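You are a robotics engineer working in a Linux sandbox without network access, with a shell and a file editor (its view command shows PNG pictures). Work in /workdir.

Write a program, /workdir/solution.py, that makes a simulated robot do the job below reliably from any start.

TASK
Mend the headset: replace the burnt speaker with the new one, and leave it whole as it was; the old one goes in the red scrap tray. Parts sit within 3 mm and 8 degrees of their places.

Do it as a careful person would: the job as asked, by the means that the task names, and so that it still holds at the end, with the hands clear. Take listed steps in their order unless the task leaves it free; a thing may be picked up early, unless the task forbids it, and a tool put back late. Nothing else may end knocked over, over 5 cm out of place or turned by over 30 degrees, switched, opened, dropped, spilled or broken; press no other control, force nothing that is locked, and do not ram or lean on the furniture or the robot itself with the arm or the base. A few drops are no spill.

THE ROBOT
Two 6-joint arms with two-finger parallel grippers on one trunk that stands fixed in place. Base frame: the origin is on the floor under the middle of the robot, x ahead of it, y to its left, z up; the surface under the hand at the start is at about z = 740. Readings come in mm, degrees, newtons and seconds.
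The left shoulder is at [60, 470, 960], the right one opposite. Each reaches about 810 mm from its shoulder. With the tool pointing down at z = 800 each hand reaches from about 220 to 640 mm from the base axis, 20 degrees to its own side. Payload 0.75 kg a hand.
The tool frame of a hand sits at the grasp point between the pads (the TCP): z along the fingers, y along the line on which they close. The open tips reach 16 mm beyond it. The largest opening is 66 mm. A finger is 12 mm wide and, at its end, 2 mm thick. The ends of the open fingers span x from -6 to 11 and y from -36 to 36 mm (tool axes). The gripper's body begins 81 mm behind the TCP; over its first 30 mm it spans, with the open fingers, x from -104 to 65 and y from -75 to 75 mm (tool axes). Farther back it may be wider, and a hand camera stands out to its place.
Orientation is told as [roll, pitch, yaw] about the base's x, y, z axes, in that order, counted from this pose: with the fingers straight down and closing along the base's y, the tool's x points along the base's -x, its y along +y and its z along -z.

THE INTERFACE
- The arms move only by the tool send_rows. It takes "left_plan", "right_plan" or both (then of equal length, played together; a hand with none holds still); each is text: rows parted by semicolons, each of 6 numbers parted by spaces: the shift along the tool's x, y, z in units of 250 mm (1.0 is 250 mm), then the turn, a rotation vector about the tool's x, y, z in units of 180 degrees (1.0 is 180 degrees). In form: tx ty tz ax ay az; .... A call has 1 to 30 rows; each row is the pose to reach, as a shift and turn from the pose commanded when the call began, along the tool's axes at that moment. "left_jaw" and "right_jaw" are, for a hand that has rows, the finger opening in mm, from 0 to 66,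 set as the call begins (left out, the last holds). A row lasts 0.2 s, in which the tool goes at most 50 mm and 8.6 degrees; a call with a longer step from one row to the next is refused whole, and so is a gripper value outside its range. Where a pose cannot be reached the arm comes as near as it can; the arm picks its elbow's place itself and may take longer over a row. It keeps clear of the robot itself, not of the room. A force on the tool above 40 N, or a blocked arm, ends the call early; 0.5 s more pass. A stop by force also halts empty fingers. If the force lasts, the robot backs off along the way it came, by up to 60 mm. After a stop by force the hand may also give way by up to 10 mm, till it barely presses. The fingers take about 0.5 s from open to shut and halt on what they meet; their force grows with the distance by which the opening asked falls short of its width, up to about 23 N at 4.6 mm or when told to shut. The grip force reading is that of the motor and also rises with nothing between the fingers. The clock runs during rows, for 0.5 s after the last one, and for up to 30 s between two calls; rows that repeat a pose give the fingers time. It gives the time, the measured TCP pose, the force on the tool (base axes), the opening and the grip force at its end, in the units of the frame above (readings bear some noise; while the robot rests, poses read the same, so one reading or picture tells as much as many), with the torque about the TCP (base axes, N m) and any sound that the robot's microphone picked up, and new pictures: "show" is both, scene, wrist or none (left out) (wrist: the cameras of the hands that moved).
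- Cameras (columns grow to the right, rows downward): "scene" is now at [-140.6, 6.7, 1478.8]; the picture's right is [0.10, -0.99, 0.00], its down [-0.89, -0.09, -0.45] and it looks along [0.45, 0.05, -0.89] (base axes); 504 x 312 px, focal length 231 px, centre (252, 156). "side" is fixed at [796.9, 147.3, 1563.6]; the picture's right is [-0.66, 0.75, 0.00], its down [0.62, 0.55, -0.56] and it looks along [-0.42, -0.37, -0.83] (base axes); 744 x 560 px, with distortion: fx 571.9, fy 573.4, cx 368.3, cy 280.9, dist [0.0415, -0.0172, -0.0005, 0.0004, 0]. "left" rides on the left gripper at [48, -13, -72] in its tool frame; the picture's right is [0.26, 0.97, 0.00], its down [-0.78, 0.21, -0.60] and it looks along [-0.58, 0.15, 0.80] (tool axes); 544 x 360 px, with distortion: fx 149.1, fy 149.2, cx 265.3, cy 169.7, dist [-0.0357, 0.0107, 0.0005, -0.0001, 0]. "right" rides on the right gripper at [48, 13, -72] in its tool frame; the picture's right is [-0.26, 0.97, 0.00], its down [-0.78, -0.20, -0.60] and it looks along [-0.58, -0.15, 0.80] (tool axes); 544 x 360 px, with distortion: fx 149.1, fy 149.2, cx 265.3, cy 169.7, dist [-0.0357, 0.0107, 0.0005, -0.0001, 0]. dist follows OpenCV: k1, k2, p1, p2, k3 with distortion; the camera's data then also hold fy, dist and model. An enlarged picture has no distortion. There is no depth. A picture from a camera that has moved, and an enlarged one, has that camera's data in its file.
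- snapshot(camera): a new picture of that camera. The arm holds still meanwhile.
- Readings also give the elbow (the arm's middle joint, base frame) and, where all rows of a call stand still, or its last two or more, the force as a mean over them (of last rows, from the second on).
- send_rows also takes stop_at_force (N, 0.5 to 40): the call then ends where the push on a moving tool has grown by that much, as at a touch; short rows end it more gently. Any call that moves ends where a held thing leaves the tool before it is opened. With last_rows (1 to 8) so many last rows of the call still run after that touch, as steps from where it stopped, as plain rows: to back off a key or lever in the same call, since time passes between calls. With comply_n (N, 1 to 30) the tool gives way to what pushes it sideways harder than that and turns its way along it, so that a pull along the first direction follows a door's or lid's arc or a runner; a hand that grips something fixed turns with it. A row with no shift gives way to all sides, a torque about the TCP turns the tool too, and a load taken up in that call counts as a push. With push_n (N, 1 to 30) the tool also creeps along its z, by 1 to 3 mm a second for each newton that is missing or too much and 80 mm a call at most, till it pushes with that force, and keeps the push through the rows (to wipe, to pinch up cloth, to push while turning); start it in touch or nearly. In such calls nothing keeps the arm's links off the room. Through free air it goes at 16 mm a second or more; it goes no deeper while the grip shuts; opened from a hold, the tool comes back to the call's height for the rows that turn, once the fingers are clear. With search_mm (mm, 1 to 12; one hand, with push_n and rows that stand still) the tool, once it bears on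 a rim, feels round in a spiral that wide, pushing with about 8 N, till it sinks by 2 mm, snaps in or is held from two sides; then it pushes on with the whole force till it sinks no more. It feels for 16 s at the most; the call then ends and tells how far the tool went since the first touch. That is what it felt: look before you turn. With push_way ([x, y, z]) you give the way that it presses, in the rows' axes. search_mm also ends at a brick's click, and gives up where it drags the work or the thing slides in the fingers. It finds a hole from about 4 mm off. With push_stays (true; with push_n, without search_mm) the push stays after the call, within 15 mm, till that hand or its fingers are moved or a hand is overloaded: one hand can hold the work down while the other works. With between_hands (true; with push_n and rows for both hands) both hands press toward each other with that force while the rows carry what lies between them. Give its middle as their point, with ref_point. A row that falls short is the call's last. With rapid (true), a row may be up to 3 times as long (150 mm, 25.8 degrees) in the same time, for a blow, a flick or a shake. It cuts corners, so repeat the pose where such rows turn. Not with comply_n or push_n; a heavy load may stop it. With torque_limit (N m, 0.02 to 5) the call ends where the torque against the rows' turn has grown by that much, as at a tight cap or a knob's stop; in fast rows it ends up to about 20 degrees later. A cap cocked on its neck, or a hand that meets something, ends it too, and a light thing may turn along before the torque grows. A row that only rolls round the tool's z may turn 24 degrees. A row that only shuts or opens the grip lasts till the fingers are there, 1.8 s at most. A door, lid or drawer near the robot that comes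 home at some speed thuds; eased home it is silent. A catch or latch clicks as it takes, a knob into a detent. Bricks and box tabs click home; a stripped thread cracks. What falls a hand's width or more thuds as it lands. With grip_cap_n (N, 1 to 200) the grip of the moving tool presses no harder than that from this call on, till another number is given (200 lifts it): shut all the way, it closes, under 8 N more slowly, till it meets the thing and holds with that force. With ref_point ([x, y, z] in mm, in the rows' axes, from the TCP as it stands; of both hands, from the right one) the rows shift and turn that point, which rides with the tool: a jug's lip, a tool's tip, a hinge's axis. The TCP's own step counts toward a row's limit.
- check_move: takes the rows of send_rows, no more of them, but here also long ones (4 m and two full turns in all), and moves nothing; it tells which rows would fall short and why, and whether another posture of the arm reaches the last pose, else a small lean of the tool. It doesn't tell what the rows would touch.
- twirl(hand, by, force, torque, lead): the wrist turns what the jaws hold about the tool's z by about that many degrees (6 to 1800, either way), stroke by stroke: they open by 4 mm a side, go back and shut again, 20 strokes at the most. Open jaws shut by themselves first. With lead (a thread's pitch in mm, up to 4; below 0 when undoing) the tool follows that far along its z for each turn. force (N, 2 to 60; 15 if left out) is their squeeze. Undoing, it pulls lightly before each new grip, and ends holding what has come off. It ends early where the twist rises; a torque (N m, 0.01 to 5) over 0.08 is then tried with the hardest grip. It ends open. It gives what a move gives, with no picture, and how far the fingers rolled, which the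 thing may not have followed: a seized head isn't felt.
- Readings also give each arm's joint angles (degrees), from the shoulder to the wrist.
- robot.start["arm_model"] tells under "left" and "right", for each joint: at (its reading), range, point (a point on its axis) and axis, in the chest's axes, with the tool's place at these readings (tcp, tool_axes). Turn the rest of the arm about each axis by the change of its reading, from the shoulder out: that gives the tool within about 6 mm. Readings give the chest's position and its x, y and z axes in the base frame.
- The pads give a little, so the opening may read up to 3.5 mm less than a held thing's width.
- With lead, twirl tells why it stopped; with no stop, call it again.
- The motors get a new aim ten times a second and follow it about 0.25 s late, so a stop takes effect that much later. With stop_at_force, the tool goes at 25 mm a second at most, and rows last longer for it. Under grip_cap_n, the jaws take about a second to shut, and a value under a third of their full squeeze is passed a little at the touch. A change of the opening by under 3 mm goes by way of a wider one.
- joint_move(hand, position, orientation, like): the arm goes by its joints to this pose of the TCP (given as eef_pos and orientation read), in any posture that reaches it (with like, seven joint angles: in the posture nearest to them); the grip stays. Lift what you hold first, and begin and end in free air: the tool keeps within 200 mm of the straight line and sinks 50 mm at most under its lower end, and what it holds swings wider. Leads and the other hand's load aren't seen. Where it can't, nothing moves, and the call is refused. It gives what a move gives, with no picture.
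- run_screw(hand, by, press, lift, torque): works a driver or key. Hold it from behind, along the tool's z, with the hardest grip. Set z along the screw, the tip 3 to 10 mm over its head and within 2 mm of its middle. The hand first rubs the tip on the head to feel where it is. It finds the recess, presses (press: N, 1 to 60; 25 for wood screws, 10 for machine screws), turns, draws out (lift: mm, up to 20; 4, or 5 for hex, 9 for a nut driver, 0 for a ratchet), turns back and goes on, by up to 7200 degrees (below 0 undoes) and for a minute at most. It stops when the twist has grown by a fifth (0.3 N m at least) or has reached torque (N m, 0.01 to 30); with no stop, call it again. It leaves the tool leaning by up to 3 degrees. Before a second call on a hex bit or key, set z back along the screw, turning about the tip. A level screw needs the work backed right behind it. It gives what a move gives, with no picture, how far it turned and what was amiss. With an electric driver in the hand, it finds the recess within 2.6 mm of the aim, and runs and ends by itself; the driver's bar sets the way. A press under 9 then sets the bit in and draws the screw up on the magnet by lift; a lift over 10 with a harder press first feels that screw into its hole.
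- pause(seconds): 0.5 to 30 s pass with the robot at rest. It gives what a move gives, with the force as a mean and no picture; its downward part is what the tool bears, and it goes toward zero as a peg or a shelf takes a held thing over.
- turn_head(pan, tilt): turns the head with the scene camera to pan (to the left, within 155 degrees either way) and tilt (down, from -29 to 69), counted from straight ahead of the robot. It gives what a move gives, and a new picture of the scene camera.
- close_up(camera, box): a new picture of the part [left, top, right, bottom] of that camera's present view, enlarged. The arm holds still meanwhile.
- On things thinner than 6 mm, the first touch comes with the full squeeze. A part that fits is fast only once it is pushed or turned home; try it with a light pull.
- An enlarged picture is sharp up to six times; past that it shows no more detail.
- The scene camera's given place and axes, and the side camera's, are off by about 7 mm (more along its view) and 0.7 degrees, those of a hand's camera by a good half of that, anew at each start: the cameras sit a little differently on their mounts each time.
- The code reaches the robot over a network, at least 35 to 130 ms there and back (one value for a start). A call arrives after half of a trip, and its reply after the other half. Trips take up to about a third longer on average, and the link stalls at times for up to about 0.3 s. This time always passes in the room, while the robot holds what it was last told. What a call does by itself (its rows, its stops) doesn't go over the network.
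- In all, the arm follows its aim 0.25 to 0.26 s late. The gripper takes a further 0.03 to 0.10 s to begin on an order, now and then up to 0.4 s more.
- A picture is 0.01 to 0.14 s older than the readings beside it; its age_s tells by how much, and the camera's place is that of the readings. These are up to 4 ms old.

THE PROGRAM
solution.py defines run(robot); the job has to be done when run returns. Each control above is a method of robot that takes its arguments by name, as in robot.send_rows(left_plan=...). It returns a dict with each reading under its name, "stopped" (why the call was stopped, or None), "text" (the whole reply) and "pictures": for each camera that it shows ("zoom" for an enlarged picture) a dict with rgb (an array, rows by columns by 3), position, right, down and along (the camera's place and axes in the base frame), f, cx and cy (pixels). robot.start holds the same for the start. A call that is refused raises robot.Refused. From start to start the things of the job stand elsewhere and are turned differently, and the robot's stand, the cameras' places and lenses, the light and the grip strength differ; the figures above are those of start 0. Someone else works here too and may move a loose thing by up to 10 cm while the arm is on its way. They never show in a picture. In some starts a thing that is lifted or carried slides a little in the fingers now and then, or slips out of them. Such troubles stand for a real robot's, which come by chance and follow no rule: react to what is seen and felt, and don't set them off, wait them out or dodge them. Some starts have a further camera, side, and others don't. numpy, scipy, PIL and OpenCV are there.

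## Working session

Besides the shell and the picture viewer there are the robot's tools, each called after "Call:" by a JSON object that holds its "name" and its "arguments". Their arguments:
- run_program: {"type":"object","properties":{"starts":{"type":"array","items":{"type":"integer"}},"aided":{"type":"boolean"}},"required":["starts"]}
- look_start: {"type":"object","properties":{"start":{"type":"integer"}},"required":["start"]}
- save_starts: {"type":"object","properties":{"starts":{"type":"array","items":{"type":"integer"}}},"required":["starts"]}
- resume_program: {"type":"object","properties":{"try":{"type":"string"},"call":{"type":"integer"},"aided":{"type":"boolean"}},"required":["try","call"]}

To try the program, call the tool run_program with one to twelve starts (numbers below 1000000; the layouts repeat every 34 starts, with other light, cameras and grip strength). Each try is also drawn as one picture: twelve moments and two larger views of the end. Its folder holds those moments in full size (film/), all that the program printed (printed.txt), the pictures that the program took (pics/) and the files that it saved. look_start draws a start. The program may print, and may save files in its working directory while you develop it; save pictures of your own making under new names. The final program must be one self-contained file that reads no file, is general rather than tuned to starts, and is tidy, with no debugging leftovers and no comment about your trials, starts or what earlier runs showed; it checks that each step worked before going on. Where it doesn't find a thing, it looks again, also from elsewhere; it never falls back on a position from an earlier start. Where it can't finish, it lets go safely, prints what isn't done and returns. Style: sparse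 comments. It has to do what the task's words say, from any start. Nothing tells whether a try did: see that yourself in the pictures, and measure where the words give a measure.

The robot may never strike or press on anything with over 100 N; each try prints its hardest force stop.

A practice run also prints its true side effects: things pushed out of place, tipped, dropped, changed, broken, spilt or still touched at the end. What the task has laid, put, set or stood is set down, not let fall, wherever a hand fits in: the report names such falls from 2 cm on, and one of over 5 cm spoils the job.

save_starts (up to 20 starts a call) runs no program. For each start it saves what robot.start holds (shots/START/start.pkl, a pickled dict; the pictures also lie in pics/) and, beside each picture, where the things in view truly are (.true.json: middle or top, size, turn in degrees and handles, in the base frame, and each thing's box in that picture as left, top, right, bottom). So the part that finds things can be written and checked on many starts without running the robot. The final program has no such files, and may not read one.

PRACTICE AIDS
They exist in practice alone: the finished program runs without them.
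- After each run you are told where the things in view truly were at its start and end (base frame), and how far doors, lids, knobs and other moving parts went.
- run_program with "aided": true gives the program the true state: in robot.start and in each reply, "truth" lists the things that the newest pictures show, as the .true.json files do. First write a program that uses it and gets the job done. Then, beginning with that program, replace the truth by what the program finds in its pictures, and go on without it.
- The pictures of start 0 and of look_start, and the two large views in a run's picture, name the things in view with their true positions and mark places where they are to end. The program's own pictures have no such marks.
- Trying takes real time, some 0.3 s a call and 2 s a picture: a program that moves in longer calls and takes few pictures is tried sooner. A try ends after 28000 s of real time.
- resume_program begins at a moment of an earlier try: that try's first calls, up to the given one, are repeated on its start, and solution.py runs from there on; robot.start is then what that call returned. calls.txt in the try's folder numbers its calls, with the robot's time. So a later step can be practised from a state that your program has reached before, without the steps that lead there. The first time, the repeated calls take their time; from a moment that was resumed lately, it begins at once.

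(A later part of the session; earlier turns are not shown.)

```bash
        """Measure how the part sits in the fingers."""
        part, local = self.holding, view.within(hand.pose())
        if part in self.pins:
            local.free = np.ones_like(local.free)
        turn = 1.5 if part is self.plate else .1
        fits = [fit(part.shape, local, self.held, doubt)
                for doubt in ((1, .7, 1, 1.5, 2.5, turn), (3, 1, 3, 3, 10, 3 * turn))]
        held, share = fits[fits[1][1] > fits[0][1] + .1]
        if share > .4:
            self.held = held
            part.pose = compose(hand.pose(), held)
        return share > .4

    def aim(self, goal):
        """The pose of the hand that puts the held part on the goal, with no needless turn about its own axis."""
        part = self.holding
        R = goal.R if part is self.plate else swing(part.pose.R[:, 2], goal.R[:, 2]) @ part.pose.R
        return compose(Pose(goal.p, R), inverse(self.held))

    def set_down(self, hand, goal):
        part = self.holding
        self.travel(hand, compose(Pose(goal.p + 12 * UP, goal.R), inverse(self.held)))
        hand.look()
        self.see_held(hand, hand.zoom(part.rim(margin=8)))
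        pose = self.aim(goal)
        self.lower(hand, Pose(pose.p - 2 * UP, pose.R), 7)
        part.pose, part.where = Pose(compose(hand.pose(), self.held).p, goal.R), 'loose'
        self.release(hand, part)
        if not self.measure(hand, part):
            raise Lost

    def line_up(self, hand, goal_of, see, heights, within):
        """Bring the held part over its goal, judging both in one picture each time; gives the pose that seats it."""
        part = self.holding
        for height in heights:
            for attempt in range(4):
                view = hand.zoom(np.r_[part.rim(margin=4), part.rim(goal_of(), max(46 - part.radius, 4) / (
                    2 if part in self.pins else 1))])
                self.see_held(hand, view)
                see(view, [(part.shape, part.pose)])
                pose, now = self.aim(goal_of()), hand.pose()
                if (norm((now.p - pose.p)[:2]) < within and norm(rotvec(now.R @ pose.R.T)) < 2 * within + .5
                        and now.p[2] < pose.p[2] + height + 2):
                    break
                hand.reach(pose.p + height * UP, pose.R, within / 2)
                self.check_hold(hand)
                if height != heights[-1]:
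                    break
        return pose

    def insert(self, hand, goal, where):
        """Put the held part into the cup or the rack."""
        part, is_pin = self.holding, self.holding in self.pins
        goal_of, see = ((lambda: self.slot(part), self.see_rack) if where == 'rack'
                        else (lambda: self.seat(part), self.see_cup))
        clear = {self.pad: 12, self.screen: 6.5, self.plate: 10.5, self.gasket: 4.5, self.new: 6}.get(part, 9.5)
        self.travel(hand, compose(Pose(goal.p + (clear + (16 if is_pin else 10)) * UP, goal.R), inverse(self.held)))
        hand.look()
        for _ in range(4):
            pose = self.line_up(hand, goal_of, see, [clear + 3], .6 if is_pin else 1)
            short = self.lower(hand, Pose(pose.p - .5 * UP, pose.R), 4 if is_pin else 5)
            self.check_hold(hand)
            if short < (clear - 2.5 if part.snaps else 3):
                break
            hand.go(pose.p + (clear + 3) * UP, pose.R, straight=True)
        else:
            raise Trouble('the %s does not go into the %s' % (part.name, where))
        snapped = 'snap' in hand.heard
        if where == 'cup' and part.snaps and not snapped:
            snapped = self.work(hand, pose, -1, 13, 2.5)
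        part.where, part.pose = where, goal_of()
        self.release(hand, part)
        return snapped

    def press(self, hand, part):
        """Press a part home with the fingertips."""
        R = hand.pose().R
        corner = R @ vec(4.5 * np.sign(-R[2, 0]), 0, 0)
        p = shifted(self.seat(part), UP * part.height / 2).p - corner
        hand.grip({self.pad: 66, self.screen: 30}.get(part, 0))
        self.travel(hand, Pose(p + 16 * UP, R))
        hand.reach(p + 10 * UP, R, .6)
        hand.heard = ''
        self.lower(hand, Pose(p, R), 4)
        snapped = 'snap' in hand.heard or self.work(hand, Pose(p, R), -1, 24, 2.5)
        self.rise(hand, [6, 14])
        hand.grip(part.opening)
        return snapped

    def seated(self, hand, part):
        """Whether a close picture shows the part in its place; if not, it counts as loose."""
        hand.look()
        view, where = hand.zoom(part.rim(margin=26 if part in self.pins else max(46 - part.radius, 8))), part.where
        part.where = 'loose'
        shape = PIN[:2] if part in self.pins else part.shape
        part.pose, share = fit(shape, view, part.pose, (1.5, 1.5, 2.5, 4, 4, 3 if part is self.plate else .1))
        (self.see_rack if where == 'rack' else self.see_cup)(view, [(shape, part.pose)])
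        p, R = compose(inverse(self.slot(part) if where == 'rack' else self.seat(part)), part.pose)
        if (share > .4 and norm(p[:2]) < 2.2 and p[2] < 2.5 and angle_between(R[:, 2], UP) < 3 + 4 * part.snaps
                and (part is not self.plate or abs(wrap(level(R)[1], 90)) < 1.8)):
            part.where = where
        return part.where == where

    # ------------------------------------------------------------ the steps

    def carry(self, part, goal_of, finish):
        """Take a part and finish with it, finding it again wherever it gets lost."""
        for _ in range(6):
            try:
                if finish(*self.pick(part, goal_of())):
                    return
            except Lost:
                hand = next((hand for hand in self.hands if hand.out), None)
                if hand:
                    hand.grip(60)
                    p, R = hand.pose()
                    hand.go(vec(p[0], p[1], max(p[2], 825)), R, straight=True)
                if part.where not in ('cup', 'rack'):
                    self.locate(part, hand)
        raise Trouble('the %s does not stay in the fingers or in its place' % part.name)

    def parking(self, part):
        """A free place on the board that one hand reaches well from where the part is."""
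        spots = grid((BOARD_SIZE / 2 - part.radius - 8) // 10 * 10, (10, 10)) + BOARD_MIDDLE[:2]
        blocks = np.r_[self.blocks(part), [(0, 0, 50, 0), (*LABEL[:2], 25, 0), (*RACK[:2] - (0, 40), 40, 0),
                                           (*RACK[:2] + (0, 40), 40, 0), (*self.tray[:2], 62, 0)]]
        room = (np.linalg.norm(spots[:, None] - blocks[:, :2], axis=-1) - blocks[:, 2]).min(1) - part.radius
        far = [[(np.linalg.norm(P - hand.shoulder()[:2], axis=-1) - 530).clip(0) / 30 for P in (part.pose.p[:2], spots)]
               for hand in self.hands]
        cost = np.min([a ** 2 + b ** 2 for a, b in far], 0) + np.linalg.norm(spots, axis=1) / 60
        best = spots[(cost + ((24 - room).clip(0) / 3) ** 2).argmin()]
        return Pose(vec(*best, BOARD_Z + part.height / 2), rot([0, 0, level(part.pose.R)[1]]))

    def lay_aside(self, part):
        def finish(hand, goal):
            self.set_down(hand, goal)
            return True
        self.carry(part, lambda: self.parking(part), finish)

    def rack_pins(self):
        costs = np.zeros((4, 4))
        for k, pin in enumerate(self.pins):
            blocks = self.blocks(pin)
            here = efforts(self.hands, pin, pin.pose, blocks)
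            for hole in range(4):
                self.slots[pin] = hole
                there = efforts(self.hands, pin, self.slot(pin), blocks)
                costs[k, hole] = (here.min(-1) + there.min(-1)).min()
        order = min(itertools.permutations(range(4)), key=lambda holes: (costs[range(4), holes] ** 2).sum())
        self.slots = dict(zip(self.pins, order))
        for pin in self.pins:
            def finish(hand, goal):
                self.insert(hand, goal, 'rack')
                return self.seated(hand, pin)
            self.carry(pin, lambda: self.slot(pin), finish)

    def scrap(self, part):
        def goal_of():
            return Pose(self.tray + UP * part.height / 2, np.eye(3))

        def finish(hand, goal):
            for _ in range(3):
                self.travel(hand, compose(Pose(goal_of().p + 50 * UP, goal.R), inverse(self.held)))
                tray, _ = find_tray(hand.look(), self.tray[:2], (130, 130))
                if tray is None:
                    raise Trouble('the scrap tray is gone')
                moved_by, self.tray = norm(tray - self.tray), tray
                if moved_by < 12:
                    break
            self.set_down(hand, Pose(goal_of().p, goal.R))
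            return norm((part.pose.p - self.tray)[:2]) < 28
        self.carry(part, goal_of, finish)

    def put_back(self, part):
        def finish(hand, goal):
            hand.heard = ''
            snapped = self.insert(hand, goal, 'cup')
            if part.snaps and not snapped and not self.press(hand, part):
                self.seated(hand, part)
                part.where = 'loose'
                return False
            return self.seated(hand, part) or part.snaps
        self.carry(part, lambda: self.seat(part), finish)

    def steps(self):
        yield 'find the headset, the tray and the new speaker', self.survey
        for part in (self.pad, self.screen):
            yield 'take off the ' + part.name, lambda part=part: self.lay_aside(part)
        yield 'pull the pins', self.rack_pins
        for part in (self.plate, self.gasket):
            yield 'take off the ' + part.name, lambda part=part: self.lay_aside(part)
        yield 'put the burnt speaker in the tray', lambda: self.scrap(self.old)
        for part in (self.new, self.gasket, self.plate, *self.pins, self.screen, self.pad):
            yield 'fit the ' + part.name, lambda part=part: self.put_back(part)

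    def let_go(self):
        hand = next((hand for hand in self.hands if hand.out), None)
        try:
            if self.holding:
                self.rise(hand, [10])
                self.set_down(hand, self.parking(self.holding))
        except (Lost, Trouble):
            hand.grip(60)
        self.withdraw()


def run(robot):
    job = Job(robot)
    steps = list(job.steps())
    try:
        while steps:
            steps[0][1]()
            steps.pop(0)
    except Trouble as trouble:
        print('Stopped: %s. Not done: %s.' % (trouble, '; '.join(name for name, _ in steps)))
    job.let_go()
E
cat > devrun.py <<'E'
"""Instrumented run of src/* (logs to dev.txt, views to views.pkl)."""
from dev import *
import cv2,time,traceback,functools
STATE=dict(job=None,C=None,depth=0,n=0,t=0)
def truth(reply):
    if 'truth' in reply and STATE['C'] is not None:
        STATE['T']=[(t['name'],np.array(t['centre'])-STATE['C'],t.get('tilt'),t.get('yaw')) for t in reply['truth'] if 'centre' in t]
KEY={'ear pad':'ear pad','dust screen':'screen','pin':'pin','plate':'plate','gasket':'gasket','burnt speaker':'burnt','new speaker':'new speaker'}
def tstr(part):
    c=[t for t in STATE.get('T',()) if KEY[part.name] in t[0]]
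    if not c: return ''
    t=min(c,key=lambda t:S.norm(t[1]-part.pose.p)); return ' TRUE %s t%s y%s'%(F(t[1],0),t[2],t[3])
def L(*a): log('%6.1f'%STATE['t']+' '*STATE['depth'],*a)
class Robot:
    def __init__(s,r): s.r=r; s.Refused=r.Refused; s.start=r.start
    def __getattr__(s,n):
        f=getattr(s.r,n)
        def g(**k):
            STATE['n']+=1
            try: r=f(**k)
            except s.Refused as e: L('REFUSED',n,e); raise
            STATE['t']=r.get('time',STATE['t'])
            if n in('snapshot','close_up','turn_head'): truth(r)
            extra=' | '.join(l for l in r['text'].split('\n') if l.startswith('heard'))
            if r.get('stopped') or extra: L('!!',r.get('stopped') or '',extra)
            return r
        return g
def store(tag,view,h=None):
    v=S.copy.copy(view); v.rgb=cv2.imencode('.jpg',np.round(v.rgb/v.gain).clip(0,255).astype(np.uint8),[1,95,cv2.IMWRITE_JPEG_SAMPLING_FACTOR,cv2.IMWRITE_JPEG_SAMPLING_FACTOR_444])[1]
    v.free=np.packbits(v.free>.5,axis=1); v.packed=True; v.blurred={}
    d=dict(tag=tag,view=v,truth=STATE.get('T'),fits=[],time=STATE['t'])
    if h is not None: d.update(pose=h.pose(),q=h.q.copy(),gap=h.gap,side=h.side,error=h.error.copy(),mount=h.mount)
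    flush(); STATE['pending']=d; STATE['k']=STATE.get('k',-1)+1; STATE['view']=view
def flush():
    d=STATE.pop('pending',None)
    if d:
        with open('views.pkl','ab') as f: pickle.dump(d,f)
def wrapm(cls,name,after=None,before=None):
    f=getattr(cls,name)
    @functools.wraps(f)
    def g(self,*a,**k):
        if before: before(self,*a,**k); STATE['depth']+=1
        try: r=f(self,*a,**k)
        except Exception as e:
            if before: L('raised',type(e).__name__,e)
            raise
        finally:
            if before: STATE['depth']-=1
        if after: after(self,r,*a,**k)
        return r
    setattr(cls,name,g)
def shape_name(sh):
    for n in('PAD','SCREEN','GASKET','SPEAKER','PIN','PLATE','CUP','RACK_TOP'):
        if getattr(S,n)[0] is sh[0]: return n+('' if len(sh)==len(getattr(S,n)) else '[:%d]'%len(sh))
def instrument():
    H,J=S.Hand,S.Job
    wrapm(H,'go',lambda h,r,p,R,force=None,straight=False:L(h.side[0],'go',F(p),'miss',F(r),'' if force is None else 'f%.1f'%force,'F%s'%F(h.reply[h.side+'_contact_force'],0) if force else ''))
    wrapm(H,'grip',lambda h,r,gap,*a:L('grip',gap,'->',h.gap))
    wrapm(H,'calibrate',lambda h,r:L('calib',r,F(h.mount[0])))
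    def lk(h,v): store('look',v,h); L('look #%d'%STATE['k'],h.agree,'jump',F(h.pose().p-STATE['p0']))
    f=H.look
    def look(h): STATE['p0']=h.pose().p; v=f(h); lk(h,v); return v
    H.look=look
    wrapm(H,'zoom',lambda h,v,P:(store('zoom',v,h),L('zoom #%d'%STATE['k'],'call',STATE['n'])))
    wrapm(J,'head_zoom',lambda j,v,P:(store('head',v),L('headzoom #%d'%STATE['k'])))
    fit=S.fit; search=S.search
    def fit2(shape,view,pose,doubt,front=()):
        r=fit(shape,view,pose,doubt,front)
        if not STATE.get('quiet'):
            v=STATE['view']; T=S.compose(S.Pose(v.p,v.R),S.inverse(S.Pose(view.p,view.R))); P=S.compose(T,r[0])
            L('  fit',shape_name(shape),PS(P),'d',F(r[0].p-pose.p),'q%.2f'%r[1])
            if 'pending' in STATE: STATE['pending']['fits'].append((shape_name(shape),P,r[1],S.compose(T,pose)))
        return r
    def search2(*a):
        STATE['quiet']=1; r=search(*a); STATE['quiet']=0; L('  search',' '.join('%s%.2f'%(F(p.p,0),q) for p,q in sorted(r,key=lambda r:-r[1])[:4])); return r
    S.fit=fit2; S.search=search2
    ft=S.find_tray
    def ft2(*a):
        r=ft(*a); L('  tray',r[0] is not None and F(r[0]),'%.2f'%r[1],[F(t[1],0) for t in STATE.get('T',()) if 'tray' in t[0]]); return r
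    S.find_tray=ft2
    def planned(j,g,part,goal):
        if g.hand:
            p,R=S.compose(part.pose,S.inverse(g.held)); L('plan',g.hand.side,'cost %.1f yaw %.0f lean %.0f turn %.0f'%(g.cost,S.bearing(-R[:,0]),np.degrees(np.arcsin(-R[2,0])),g.turn),'off',F(p-part.pose.p),'goal',F(goal.p))
    wrapm(J,'plan',planned)
    for n in('pick','locate','press'): wrapm(J,n,before=lambda j,*a,n=n:L(n.upper(),[x.name for x in a if isinstance(x,S.Part)]))
    wrapm(J,'carry',before=lambda j,p,*a:L('=== CARRY',p.name,'call',STATE['n']))
    for n in('set_down','insert'): wrapm(J,n,before=lambda j,*a,n=n:L(n.upper()))
    wrapm(J,'work',lambda j,r,*a:L('work ->',r),lambda j,h,pose,way,*a:L('work',way))
    wrapm(J,'lower',lambda j,r,*a:L('lowered, short %.1f'%r))
    wrapm(J,'measure',lambda j,r,h,p:L('measure',r,PS(p.pose)+tstr(p)))
    wrapm(J,'see_held',lambda j,r,h,v:L('held',r,F(j.held.p),PS(j.holding.pose)+tstr(j.holding)))
    wrapm(J,'seated',lambda j,r,h,p:L('SEATED',r,PS(p.pose)+tstr(p),'cup',PS(j.cup)))
def main(robot,body=None):
    for t in robot.start.get('truth',()):
        if t['name']=='black ear pad' and STATE['C'] is None: STATE['C']=np.array(t['centre'])*[1,1,0]
    instrument(); t0=time.time()
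    try: (body or S.run)(Robot(robot))
    except Exception: log(traceback.format_exc()); print(traceback.format_exc()[-600:])
    flush(); log('END real %.0f s, calls %d'%(time.time()-t0,STATE['n']))
E
python3 - <<'E'
s=open('/workdir/dev.py').read()
s=s.replace("            if getattr(v,'packed',False)","            if v.rgb.ndim<3: v.rgb=S.cv2.imdecode(v.rgb,1)\n            if getattr(v,'packed',False)")
open('/workdir/dev.py','w').write(s)
E
cat > solution.py <<'E'
import sys; sys.path.insert(0,'/workdir')
import devrun
def run(robot): devrun.main(robot)
E
cat > tplan.py <<'E'
from dev import *
from S import *
import time
class Rb: pass
for k,C in ((2,(423,20)),(0,(423,-80)),(11,(423,-30)),(1,(373,-30)),(18,(323,20))):
    r=Rb(); r.start=pickle.load(open(f'shots/{k}/start.pkl','rb')); j=Job(r)
    import json
    T={t['name']:t for f in glob.glob(f'shots/{k}/pics/*.true.json') for t in json.load(open(f))['things']}; C=vec(*C,0)
    for h in j.hands: h.board=Pose(C,np.eye(3))
    j.tray=vec(*T['red scrap tray']['centre'])-C-5*UP; j.new.pose=list(resting(vec(*T['new speaker']['centre'])-C,14))[-1 if T['new speaker']['tilt']>20 else 0]; j.new.where='loose'
    print('layout',k)
    def show(part,goal,where):
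        t=time.time(); g=j.plan(part,goal); p,R=compose(part.pose,inverse(g.held))
        print('  %-13s %-5s cost %5.1f yaw %4.0f lean %3.0f turn %4.0f'%(part.name,g.hand.side,g.cost,bearing(-R[:,0]),np.degrees(np.arcsin(-R[2,0])),g.turn),F(p-part.pose.p),F(goal.p,0),'reach %.0f'%norm(p-R[:,2]*216-g.hand.shoulder()),'%.1fs'%(time.time()-t))
        part.pose,part.where=goal,where
    j.carry=lambda part,goal_of,finish: show(part,goal_of(),'loose')
    j.lay_aside(j.pad); j.lay_aside(j.screen); t=time.time(); j.rack_pins(); print('  %.1fs'%(time.time()-t)); j.lay_aside(j.plate); j.lay_aside(j.gasket); j.scrap(j.old); j.put_back(j.new)
E
python3 tplan.py
```

```text
layout 2
  ear pad       left  cost   0.1 yaw  -40 lean   8 turn    0 [23.1 27.6 5.5] [-61 102 764] reach 544 0.4s
  dust screen   left  cost   1.9 yaw  -70 lean  12 turn    0 [-0.0 0.0 -1.1] [39 102 754] reach 537 0.3s
  pin           left  cost   4.8 yaw -120 lean  20 turn   70 [0.8 1.3 3.7] [134 96 763] reach 557 0.9s
  pin           left  cost   2.2 yaw  -40 lean  24 turn    0 [0.0 0.0 3.7] [134 56 763] reach 460 0.8s
  pin           left  cost   6.4 yaw -120 lean  16 turn   60 [-1.5 -2.6 3.7] [134 176 763] reach 562 0.6s
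  pin           left  cost   3.4 yaw  -50 lean  16 turn    0 [1.9 -2.3 3.7] [134 136 763] reach 554 0.9s
  12.5s
  plate         left  cost   1.1 yaw  -40 lean  12 turn    0 [-0.0 0.0 0.7] [-1 192 757] reach 535 0.1s
  gasket        left  cost   0.7 yaw  -50 lean   8 turn    0 [-0.0 0.0 -1.0] [-81 222 754] reach 549 0.1s
  burnt speaker right cost   1.1 yaw   50 lean  16 turn    0 [0.0 0.0 2.2] [-111 -252 762] reach 551 0.1s
  new speaker   right cost   1.1 yaw   50 lean  16 turn    0 [0.0 0.0 2.2] [0 0 768] reach 408 0.1s
layout 0
  ear pad       right cost   0.2 yaw   30 lean   8 turn    0 [18.0 -31.2 5.5] [-61 112 764] reach 496 0.3s
  dust screen   right cost   1.6 yaw   70 lean   4 turn    0 [-0.0 0.0 -1.6] [79 -68 754] reach 520 0.3s
  pin           right cost   8.6 yaw   40 lean  28 turn    0 [3.4 2.9 3.7] [134 56 763] reach 469 1.0s
  pin           left  cost   2.1 yaw  -50 lean  24 turn    0 [0.0 0.0 3.7] [134 176 763] reach 540 0.6s
  pin           right cost  12.1 yaw   40 lean  32 turn    0 [0.0 0.0 3.7] [134 96 763] reach 387 0.6s
  pin           left  cost  13.6 yaw  -50 lean  32 turn    0 [2.9 -3.4 3.7] [134 136 763] reach 582 0.9s
  11.4s
  plate         right cost   0.8 yaw   30 lean   4 turn    0 [0.0 0.0 0.2] [-61 -268 757] reach 519 0.1s
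  gasket        right cost   0.3 yaw   50 lean   4 turn    0 [0.0 -0.0 -1.3] [-81 -78 754] reach 518 0.1s
  burnt speaker right cost   0.1 yaw   30 lean   4 turn    0 [-0.0 0.0 1.4] [54 -241 762] reach 519 0.1s
  new speaker   right cost   2.6 yaw   -0 lean  30 turn  -10 [-1.0 0.0 1.3] [0 0 768] reach 461 0.1s
layout 11
  ear pad       right cost   0.1 yaw   20 lean   4 turn    0 [12.3 -33.8 5.2] [79 -228 764] reach 541 0.3s
  dust screen   right cost   2.1 yaw   80 lean  12 turn    0 [-0.0 0.0 -1.1] [79 -68 754] reach 533 0.2s
  pin           left  cost  10.1 yaw -110 lean  24 turn   50 [0.5 1.4 3.7] [134 136 763] reach 573 0.8s
  pin           left  cost   1.5 yaw  -40 lean  20 turn    0 [0.0 0.0 3.7] [134 176 763] reach 515 0.6s
  pin           right cost  15.6 yaw   50 lean  36 turn    0 [1.0 1.1 3.7] [134 56 763] reach 413 0.7s
  pin           left  cost   6.3 yaw  -50 lean  28 turn   10 [2.9 -3.4 3.7] [134 96 763] reach 554 0.7s
  9.5s
  plate         left  cost   2.2 yaw  -50 lean  20 turn    0 [-0.0 0.0 1.2] [-21 112 757] reach 545 0.1s
  gasket        right cost   0.4 yaw   50 lean   8 turn    0 [-0.0 -0.0 -1.0] [-81 -78 754] reach 541 0.1s
  burnt speaker right cost   0.2 yaw   40 lean   8 turn    0 [0.0 0.0 1.7] [-34 -330 760] reach 541 0.1s
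  new speaker   right cost   0.1 yaw   50 lean   8 turn    0 [0.0 0.0 1.7] [0 0 768] reach 315 0.1s
layout 1
  ear pad       right cost   0.0 yaw   50 lean   4 turn    0 [-27.6 23.1 5.2] [-61 -238 764] reach 531 0.2s
  dust screen   right cost   1.5 yaw   70 lean   4 turn    0 [-0.0 0.0 -1.6] [79 -68 754] reach 526 0.1s
  pin           left  cost   4.5 yaw -120 lean  20 turn   50 [0.8 1.3 3.7] [134 96 763] reach 556 0.7s
  pin           left  cost   1.5 yaw  -50 lean  20 turn    0 [0.0 0.0 3.7] [134 176 763] reach 486 0.4s
  pin           right cost   5.6 yaw   50 lean  28 turn    0 [0.0 0.0 3.7] [134 56 763] reach 407 0.6s
  pin           left  cost   4.2 yaw  -50 lean  20 turn    0 [1.9 -2.3 3.7] [134 136 763] reach 552 0.6s
  8.0s
  plate         left  cost   1.2 yaw  -60 lean  12 turn    0 [0.0 0.0 0.7] [19 112 757] reach 546 0.1s
  gasket        right cost   0.4 yaw   50 lean   4 turn    0 [0.0 -0.0 -1.3] [-81 -78 754] reach 526 0.1s
  burnt speaker right cost   0.1 yaw   40 lean   4 turn    0 [0.0 -0.0 1.4] [64 -258 762] reach 526 0.1s
  new speaker   right cost   2.5 yaw  -90 lean -26 turn  120 [0.0 -1.2 1.5] [0 0 768] reach 248 0.1s
layout 18
  ear pad       left  cost   0.0 yaw  -60 lean   4 turn    0 [-31.2 -18.0 5.2] [-61 102 764] reach 509 0.2s
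  dust screen   left  cost   1.5 yaw  -70 lean   4 turn    0 [0.0 -0.0 -1.6] [39 102 754] reach 507 0.1s
  pin           left  cost   2.9 yaw -130 lean  20 turn   70 [0.0 0.0 3.7] [134 136 763] reach 499 0.7s
  pin           left  cost   1.5 yaw  -50 lean  20 turn    0 [0.0 0.0 3.7] [134 56 763] reach 418 0.6s
  pin           left  cost   3.5 yaw -130 lean  12 turn   60 [-1.9 -2.3 3.7] [134 96 763] reach 516 0.6s
  pin           left  cost   2.3 yaw  -50 lean  12 turn    0 [1.9 -2.3 3.7] [134 176 763] reach 512 0.7s
  8.2s
  plate         left  cost   0.8 yaw  -50 lean   4 turn    0 [-0.0 -0.0 0.2] [-1 192 757] reach 507 0.1s
  gasket        right cost   0.4 yaw   60 lean   4 turn    0 [-0.0 -0.0 -1.3] [69 -68 754] reach 542 0.1s
  burnt speaker right cost   0.1 yaw   50 lean   4 turn    0 [0.0 0.0 1.4] [64 -258 762] reach 542 0.1s
  new speaker   right cost   0.0 yaw   50 lean   4 turn    0 [0.0 0.0 1.4] [0 0 768] reach 310 0.1s
```

```bash
cd /workdir; wc -l src/*.py devrun.py dev.py; cat src/a_base.py src/b_board.py
```

```text
  256 src/a_base.py
   98 src/b_board.py
  251 src/c_hand.py
  172 src/d_parts.py
  102 src/e_plan.py
  539 src/f_job.py
   99 devrun.py
   60 dev.py
 1577 total
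"""Mend a headset: open the dead cup, swap its speaker and build the cup up again.

All places are in the board's frame (mm): the origin lies under the middle of the dead cup, x points to the
headband and z is the height over the floor. The hand cameras tell where the fingers truly are in that frame.
"""
import collections
import copy
import itertools

import cv2
import numpy as np
from scipy.ndimage import gaussian_filter1d
from scipy.spatial.transform import Rotation

UP = np.array([0., 0., 1.])
DOWN = np.diag([-1., 1., -1.])
BOARD_Z = 751.
TABLE_Z = 740.
BOARD_RGB = np.array([90., 129., 150.])
Pose = collections.namedtuple('Pose', 'p R')


class Trouble(Exception):
    pass


# ---------------------------------------------------------------- geometry

def vec(*v):
    return np.array(v, float)


def norm(v):
    return float(np.linalg.norm(v))


def unit(v):
    return v / (np.linalg.norm(v, axis=-1, keepdims=True) + 1e-12)


def rot(degrees):
    return cv2.Rodrigues(np.radians(np.asarray(degrees, float)))[0]


def rotvec(R):
    return Rotation.from_matrix(R).as_rotvec(degrees=True)


def heading(angle):
    return vec(np.cos(np.radians(angle)), np.sin(np.radians(angle)), 0)


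def bearing(v):
    return float(np.degrees(np.arctan2(v[1], v[0])))


def wrap(angle, period=360.):
    return (angle + period / 2) % period - period / 2


def angle_between(a, b):
    return float(np.degrees(np.arctan2(norm(np.cross(a, b)), a @ b)))


def swing(a, b):
    """The least rotation that takes direction a to direction b."""
    return rot(unit(np.cross(a, b)) * angle_between(a, b))


def level(R):
    """The tilt that this orientation has, and the yaw that is left."""
    tilt = swing(UP, R[:, 2])
    return tilt, bearing((tilt.T @ R)[:, 0])


def compose(a, b):
    return Pose(a.p + a.R @ b.p, a.R @ b.R)


def inverse(a):
    return Pose(-a.R.T @ a.p, a.R.T)


def shifted(pose, step):
    return Pose(pose.p + pose.R @ step, pose.R)


def tool(yaw, lean=0.):
    """Fingers down, the camera looking toward yaw, the tips leaning that way by lean."""
    return rot([0, 0, yaw]) @ rot([0, -lean, 0]) @ DOWN


def orthonormal(M):
    u, _, v = np.linalg.svd(np.asarray(M, float))
    return u @ v


def jacobian(fun, x, step=1e-3):
    r = fun(x)
    return r, np.stack([(fun(x + d) - r) / step for d in np.eye(len(x)) * step], -1)


def robust_fit(fun, x, mean, info, scale, sigma=1., rounds=5):
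    """Gauss-Newton with Cauchy weights and a Gaussian prior; gives the estimate and its information."""
    for _ in range(rounds):
        r, J = jacobian(fun, x)
        w = 1 / (1 + (r / scale) ** 2) / sigma ** 2
        H = J.T * w @ J + info
        x = x - np.linalg.solve(H, J.T * w @ r + info @ (x - mean))
    return x, H


# ---------------------------------------------------------------- pictures

class View:
    """A picture with its camera; p and R place the camera in whatever frame is in use."""

    def __init__(self, pic, gain=None):
        rgb = np.asarray(pic['rgb'])[..., :3].astype(np.float32)
        if gain is None:
            board = rgb[is_board(rgb)]
            gain = BOARD_RGB / np.median(board, 0) if len(board) > 2000 else np.ones(3)
        self.gain, self.rgb = gain, rgb * np.float32(gain)
        self.size = vec(self.rgb.shape[1], self.rgb.shape[0])
        self.f = vec(pic['f'], pic.get('fy', pic['f']))
        self.c = vec(pic['cx'], pic['cy'])
        self.dist = np.array(pic.get('dist', np.zeros(5)), float)
        self.p = np.array(pic['position'], float)
        self.R = orthonormal(np.transpose([pic['right'], pic['down'], pic['along']]))
        self.free = np.ones(self.rgb.shape[:2], np.float32)
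        self.blurred = {}

    def tones(self, blur):
        if blur not in self.blurred:
            self.blurred[blur] = np.log((cv2.GaussianBlur(self.rgb, (0, 0), blur) if blur else self.rgb) + 20)
        return self.blurred[blur]

    def scale(self, P):
        """Pixels per millimetre there."""
        return self.f[0] / max((P - self.p) @ self.R[:, 2], 30)

    def at(self, p, R):
        other = copy.copy(self)
        other.p, other.R = p, R
        return other

    def within(self, pose):
        return self.at(pose.R.T @ (self.p - pose.p), pose.R.T @ self.R)

    def pixel(self, c):
        depth = np.maximum(c[..., 2], np.hypot(c[..., 0], c[..., 1]) / 3 + 1e-6)
        x, y = c[..., 0] / depth, c[..., 1] / depth
        k1, k2, p1, p2, k3 = self.dist
        r = x * x + y * y
        g = 1 + r * (k1 + r * (k2 + r * k3))
        u = x * g + 2 * p1 * x * y + p2 * (r + 2 * x * x)
        v = y * g + p1 * (r + 2 * y * y) + 2 * p2 * x * y
        return np.stack([u, v], -1) * self.f + self.c

    def project(self, P):
        return self.pixel((P - self.p) @ self.R)

    def rays(self, uv):
        K = np.array([[self.f[0], 0, self.c[0]], [0, self.f[1], self.c[1]], [0, 0, 1]])
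        xy = cv2.undistortPoints(np.array(uv, float).reshape(-1, 1, 2), K, self.dist).reshape(-1, 2)
        return unit(np.c_[xy, np.ones(len(xy))] @ self.R.T)

    def on_plane(self, uv, z):
        d = self.rays(uv)
        return self.p + d * ((z - self.p[2]) / d[:, 2])[:, None]

    def shows(self, uv):
        return (sample(self.free, uv) > .99) & (uv > 3).all(-1) & (uv < self.size - 4).all(-1)

    def box(self, P):
        """The part of the picture to enlarge for these points."""
        uv = self.project(P)
        half = np.clip(((np.ptp(uv, axis=0) / 2 + 3) / self.size).max(), 1 / 12, .5) * self.size
        middle = np.clip((uv.min(0) + uv.max(0)) / 2, half, self.size - half)
        return [int(round(v)) for v in np.r_[middle - half, middle + half]]

    def cover(self, points, margin=2):
        """Mark the outline of these points as hidden."""
        hull = cv2.convexHull(self.project(points).round().astype(np.int32))
        cv2.fillConvexPoly(self.free, hull, 0)
        cv2.polylines(self.free, [hull], True, 0, 2 * margin + 1)

    def normals(self, edges):
        uv = self.project(edges[:, 0])
        along = self.project(edges[:, 0] + .1 * edges[:, 1]) - uv
        out = self.project(edges[:, 0] + .1 * edges[:, 2]) - uv
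        n = unit(np.c_[along[:, 1], -along[:, 0]])
        return uv, n * np.where((n * out).sum(1) < 0, -1, 1)[:, None]


def sample(image, uv):
    xy = np.asarray(uv, np.float32).reshape(-1, 2)
    grid = np.resize(xy, (len(xy) // 1024 + 1, min(len(xy) + 1, 1024), 2))
    out = cv2.remap(image, grid, None, cv2.INTER_LINEAR, borderMode=cv2.BORDER_REPLICATE)
    return out.reshape((-1,) + image.shape[2:])[:len(xy)].reshape(np.shape(uv)[:-1] + image.shape[2:])


def contrast(drop, tints):
    """A drop in colour along each edge's tint; without a tint any change counts."""
    return np.where(tints.any(-1), (drop * tints).sum(-1), np.sqrt((drop * drop).mean(-1)))


def find_steps(image, uv, n, span, blur=1., tints=None):
    """Where the image drops most along each normal, and by how much."""
    t = np.arange(-span - 3 * blur, span + 3 * blur + .01, .5)
    across = np.c_[-n[:, 1], n[:, 0]]
    line = uv[:, None] + n[:, None] * t[None, :, None]
    profile = sum(sample(image, line + k * across[:, None]) for k in (-1, 0, 1)) / 3
    drop = -gaussian_filter1d(profile, 2 * blur, axis=1, order=1, mode='nearest') * 5 * blur
    if tints is not None:
        drop = contrast(drop, tints[:, None])
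    peak = np.zeros_like(drop)
    peak[:, 1:-1] = drop[:, 1:-1] * ((drop[:, 1:-1] >= drop[:, :-2]) & (drop[:, 1:-1] > drop[:, 2:]))
    peak = peak.clip(0) * (abs(t) <= span)
    k = (peak * np.exp(-.5 * (t / span) ** 2)).argmax(1).clip(1, len(t) - 2)
    i = np.arange(len(k))
    a, b, c = drop[i, k - 1], drop[i, k], drop[i, k + 1]
    shift = t[k] + (.25 * (a - c) / np.minimum(a - 2 * b + c, -1e-6)).clip(-.5, .5)
    return uv + n * shift[:, None], peak[i, k]


# Edges are arrays [point, direction along, direction out of the side where the image is higher].

def segment(a, b, out, count):
    a, b = vec(*a), vec(*b)
    t = (np.arange(count)[:, None] + .5) / count
    return np.stack(np.broadcast_arrays(a + (b - a) * t, unit(b - a), vec(*out)), 1)


def rectangle(middle, size, yaw, counts, sign=1):
    R, parts = rot([0, 0, yaw]), []
    for k, count in enumerate(counts):
        out, along = R[:, k], R[:, 1 - k] * (size[1 - k] / 2 - 2)
        for s in (-1, 1):
            mid = vec(*middle) + s * out * size[k] / 2
            parts.append(segment(mid - along, mid + along, sign * s * out, count))
    return np.concatenate(parts)


def circle(middle, radius, count, sign=1):
    a = np.arange(count) * 2 * np.pi / count
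    u = np.c_[np.cos(a), np.sin(a), 0 * a]
    return np.stack([u * radius + middle, np.cross(UP, u), sign * u], 1)


def blueness(rgb):
    return rgb[..., 2] - rgb[..., 0]


def is_board(rgb):
    return (blueness(rgb) > .22 * rgb[..., 2]) & (rgb[..., 2] > 40) & (rgb[..., 1] > rgb[..., 0])


# ---------------------------------------------------------------- the board

BOARD_MIDDLE = vec(29, -18, BOARD_Z)
BOARD_SIZE = vec(290, 600)
LABEL = vec(-65.94, -1.29, BOARD_Z + .2)
RACK = vec(134.4, 116.3, 763.3)
OTHER_CUP = vec(0, -138, 0)
BLUE_EDGES = np.concatenate([rectangle(BOARD_MIDDLE, BOARD_SIZE, 0, (100, 50)),
                             rectangle(LABEL, (17.5, 63), 1.92, (20, 6), -1)])
WHITE_EDGES = rectangle(RACK, (22.6, 143.6), 0, (40, 4))


def match_board(view, span):
    """Pair the board's edges with the picture: their points, where they were seen, and the normals."""
    found = []
    for edges, image in ((BLUE_EDGES, blueness(view.rgb)), (WHITE_EDGES, view.rgb[..., 0].copy())):
        uv, n = view.normals(edges)
        seen, drop = find_steps(image, uv, n, span)
        inside, outside = sample(view.rgb, seen - 3 * n), sample(view.rgb, seen + 3 * n)
        ok = (drop > 12) & view.shows(uv) & view.shows(seen)
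        if edges is BLUE_EDGES:
            ok &= is_board(inside) & (blueness(outside) < .5 * blueness(inside))
        else:
            ok &= (inside[:, 0] > 80) & (inside[:, 2] < 1.15 * inside[:, 0])
        found.append((edges[ok, 0], seen[ok], n[ok]))
    return [np.concatenate(part) for part in zip(*found)]


def fit_board(place, x, mean, info, spans):
    """Fit x so that the view place(x) shows the board; gives x, its information and how many edges agree."""
    for span in spans:
        P, seen, n = match_board(place(x), span)
        if len(P) < 12:
            return mean, info, 0

        def miss(y):
            return ((place(y).project(P) - seen) * n).sum(1)
        x, H = robust_fit(miss, x, mean, info, span / 5, max(.8, span / 3), 4)
    return x, H, int((abs(miss(x)) < .6).sum())


def search_board(place, mean, cov):
    """Like fit_board, from a poor guess."""
    view = place(mean)
    image = cv2.GaussianBlur(is_board(view.rgb).astype(np.float32), (0, 0), 3)
    edges = BLUE_EDGES[::2]
    uv, n = view.normals(edges)
    keep = view.shows(uv)
    if keep.sum() < 6:
        return mean, np.linalg.inv(cov), 0
    P, n = edges[keep, 0], n[keep]
    _, J = jacobian(lambda y: place(y).project(P), mean)
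    steps = np.random.default_rng(0).multivariate_normal(0 * mean, cov, 1500)
    steps[0] = 0
    uv = uv[keep] + np.einsum('pij,tj->tpi', J, steps)
    score = ((sample(image, uv - 5 * n) - sample(image, uv + 5 * n)) * view.shows(uv)).sum(1)
    fits = [fit_board(place, mean + steps[k], mean, np.linalg.inv(cov), (14, 9, 5, 3, 2))
            for k in np.argsort(-score)[:5]]
    return max(fits, key=lambda fit: fit[2])


def overhead(view, middle, half, z, scale=1.):
    """The plane at height z as seen from above, where it is seen, and the place of each of its pixels."""
    xs, ys = (np.arange(-h, h, 1 / scale) + m for h, m in zip(half, middle))
    P = np.stack(np.broadcast_arrays(xs[:, None], ys[None], z), -1)
    uv = view.project(P)
    return sample(view.rgb, uv), view.shows(uv), P


def find_board(view):
    """The board's frame in the robot's, and the head's view in the board's frame; or None."""
    rgb, seen, P = overhead(view, (450, 0), (450, 700), BOARD_Z, .5)
    blue = cv2.morphologyEx((is_board(rgb) & seen).astype(np.uint8), cv2.MORPH_OPEN, np.ones((3, 3)))
    for bridge in (1, 9, 17, 29):
        joined = cv2.morphologyEx(blue, cv2.MORPH_CLOSE, np.ones((bridge, bridge)))
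        _, labels, stats, _ = cv2.connectedComponentsWithStats(joined)
        if len(stats) < 2:
            return None
        inside = labels == 1 + stats[1:, cv2.CC_STAT_AREA].argmax()
        middle, size, yaw = cv2.minAreaRect(P[inside][:, :2].astype(np.float32))
        if abs(np.sort(size) - BOARD_SIZE).max() > 60:
            continue
        fits = []
        for turn in (0, 180):
            R0 = rot([0, 0, yaw + turn + 90 * (size[0] > size[1])])
            p0 = vec(*middle, BOARD_Z) - R0 @ BOARD_MIDDLE

            def place(x):
                R = rot([0, 0, x[2]]) @ R0
                return view.at(R.T @ (view.p + x[3:6] - p0 - vec(x[0], x[1], 0)), R.T @ rot(x[6:]) @ view.R)
            x, _, agree = search_board(place, np.zeros(9), np.diag(vec(15, 15, 2, 5, 5, 5, .5, .5, .5) ** 2))
            fits.append((agree, p0 + vec(x[0], x[1], 0), rot([0, 0, x[2]]) @ R0, place(x)))
        agree, origin, axes, placed = max(fits, key=lambda fit: fit[0])
        if agree > 120:
            return Pose(origin, axes), placed
    return None
```

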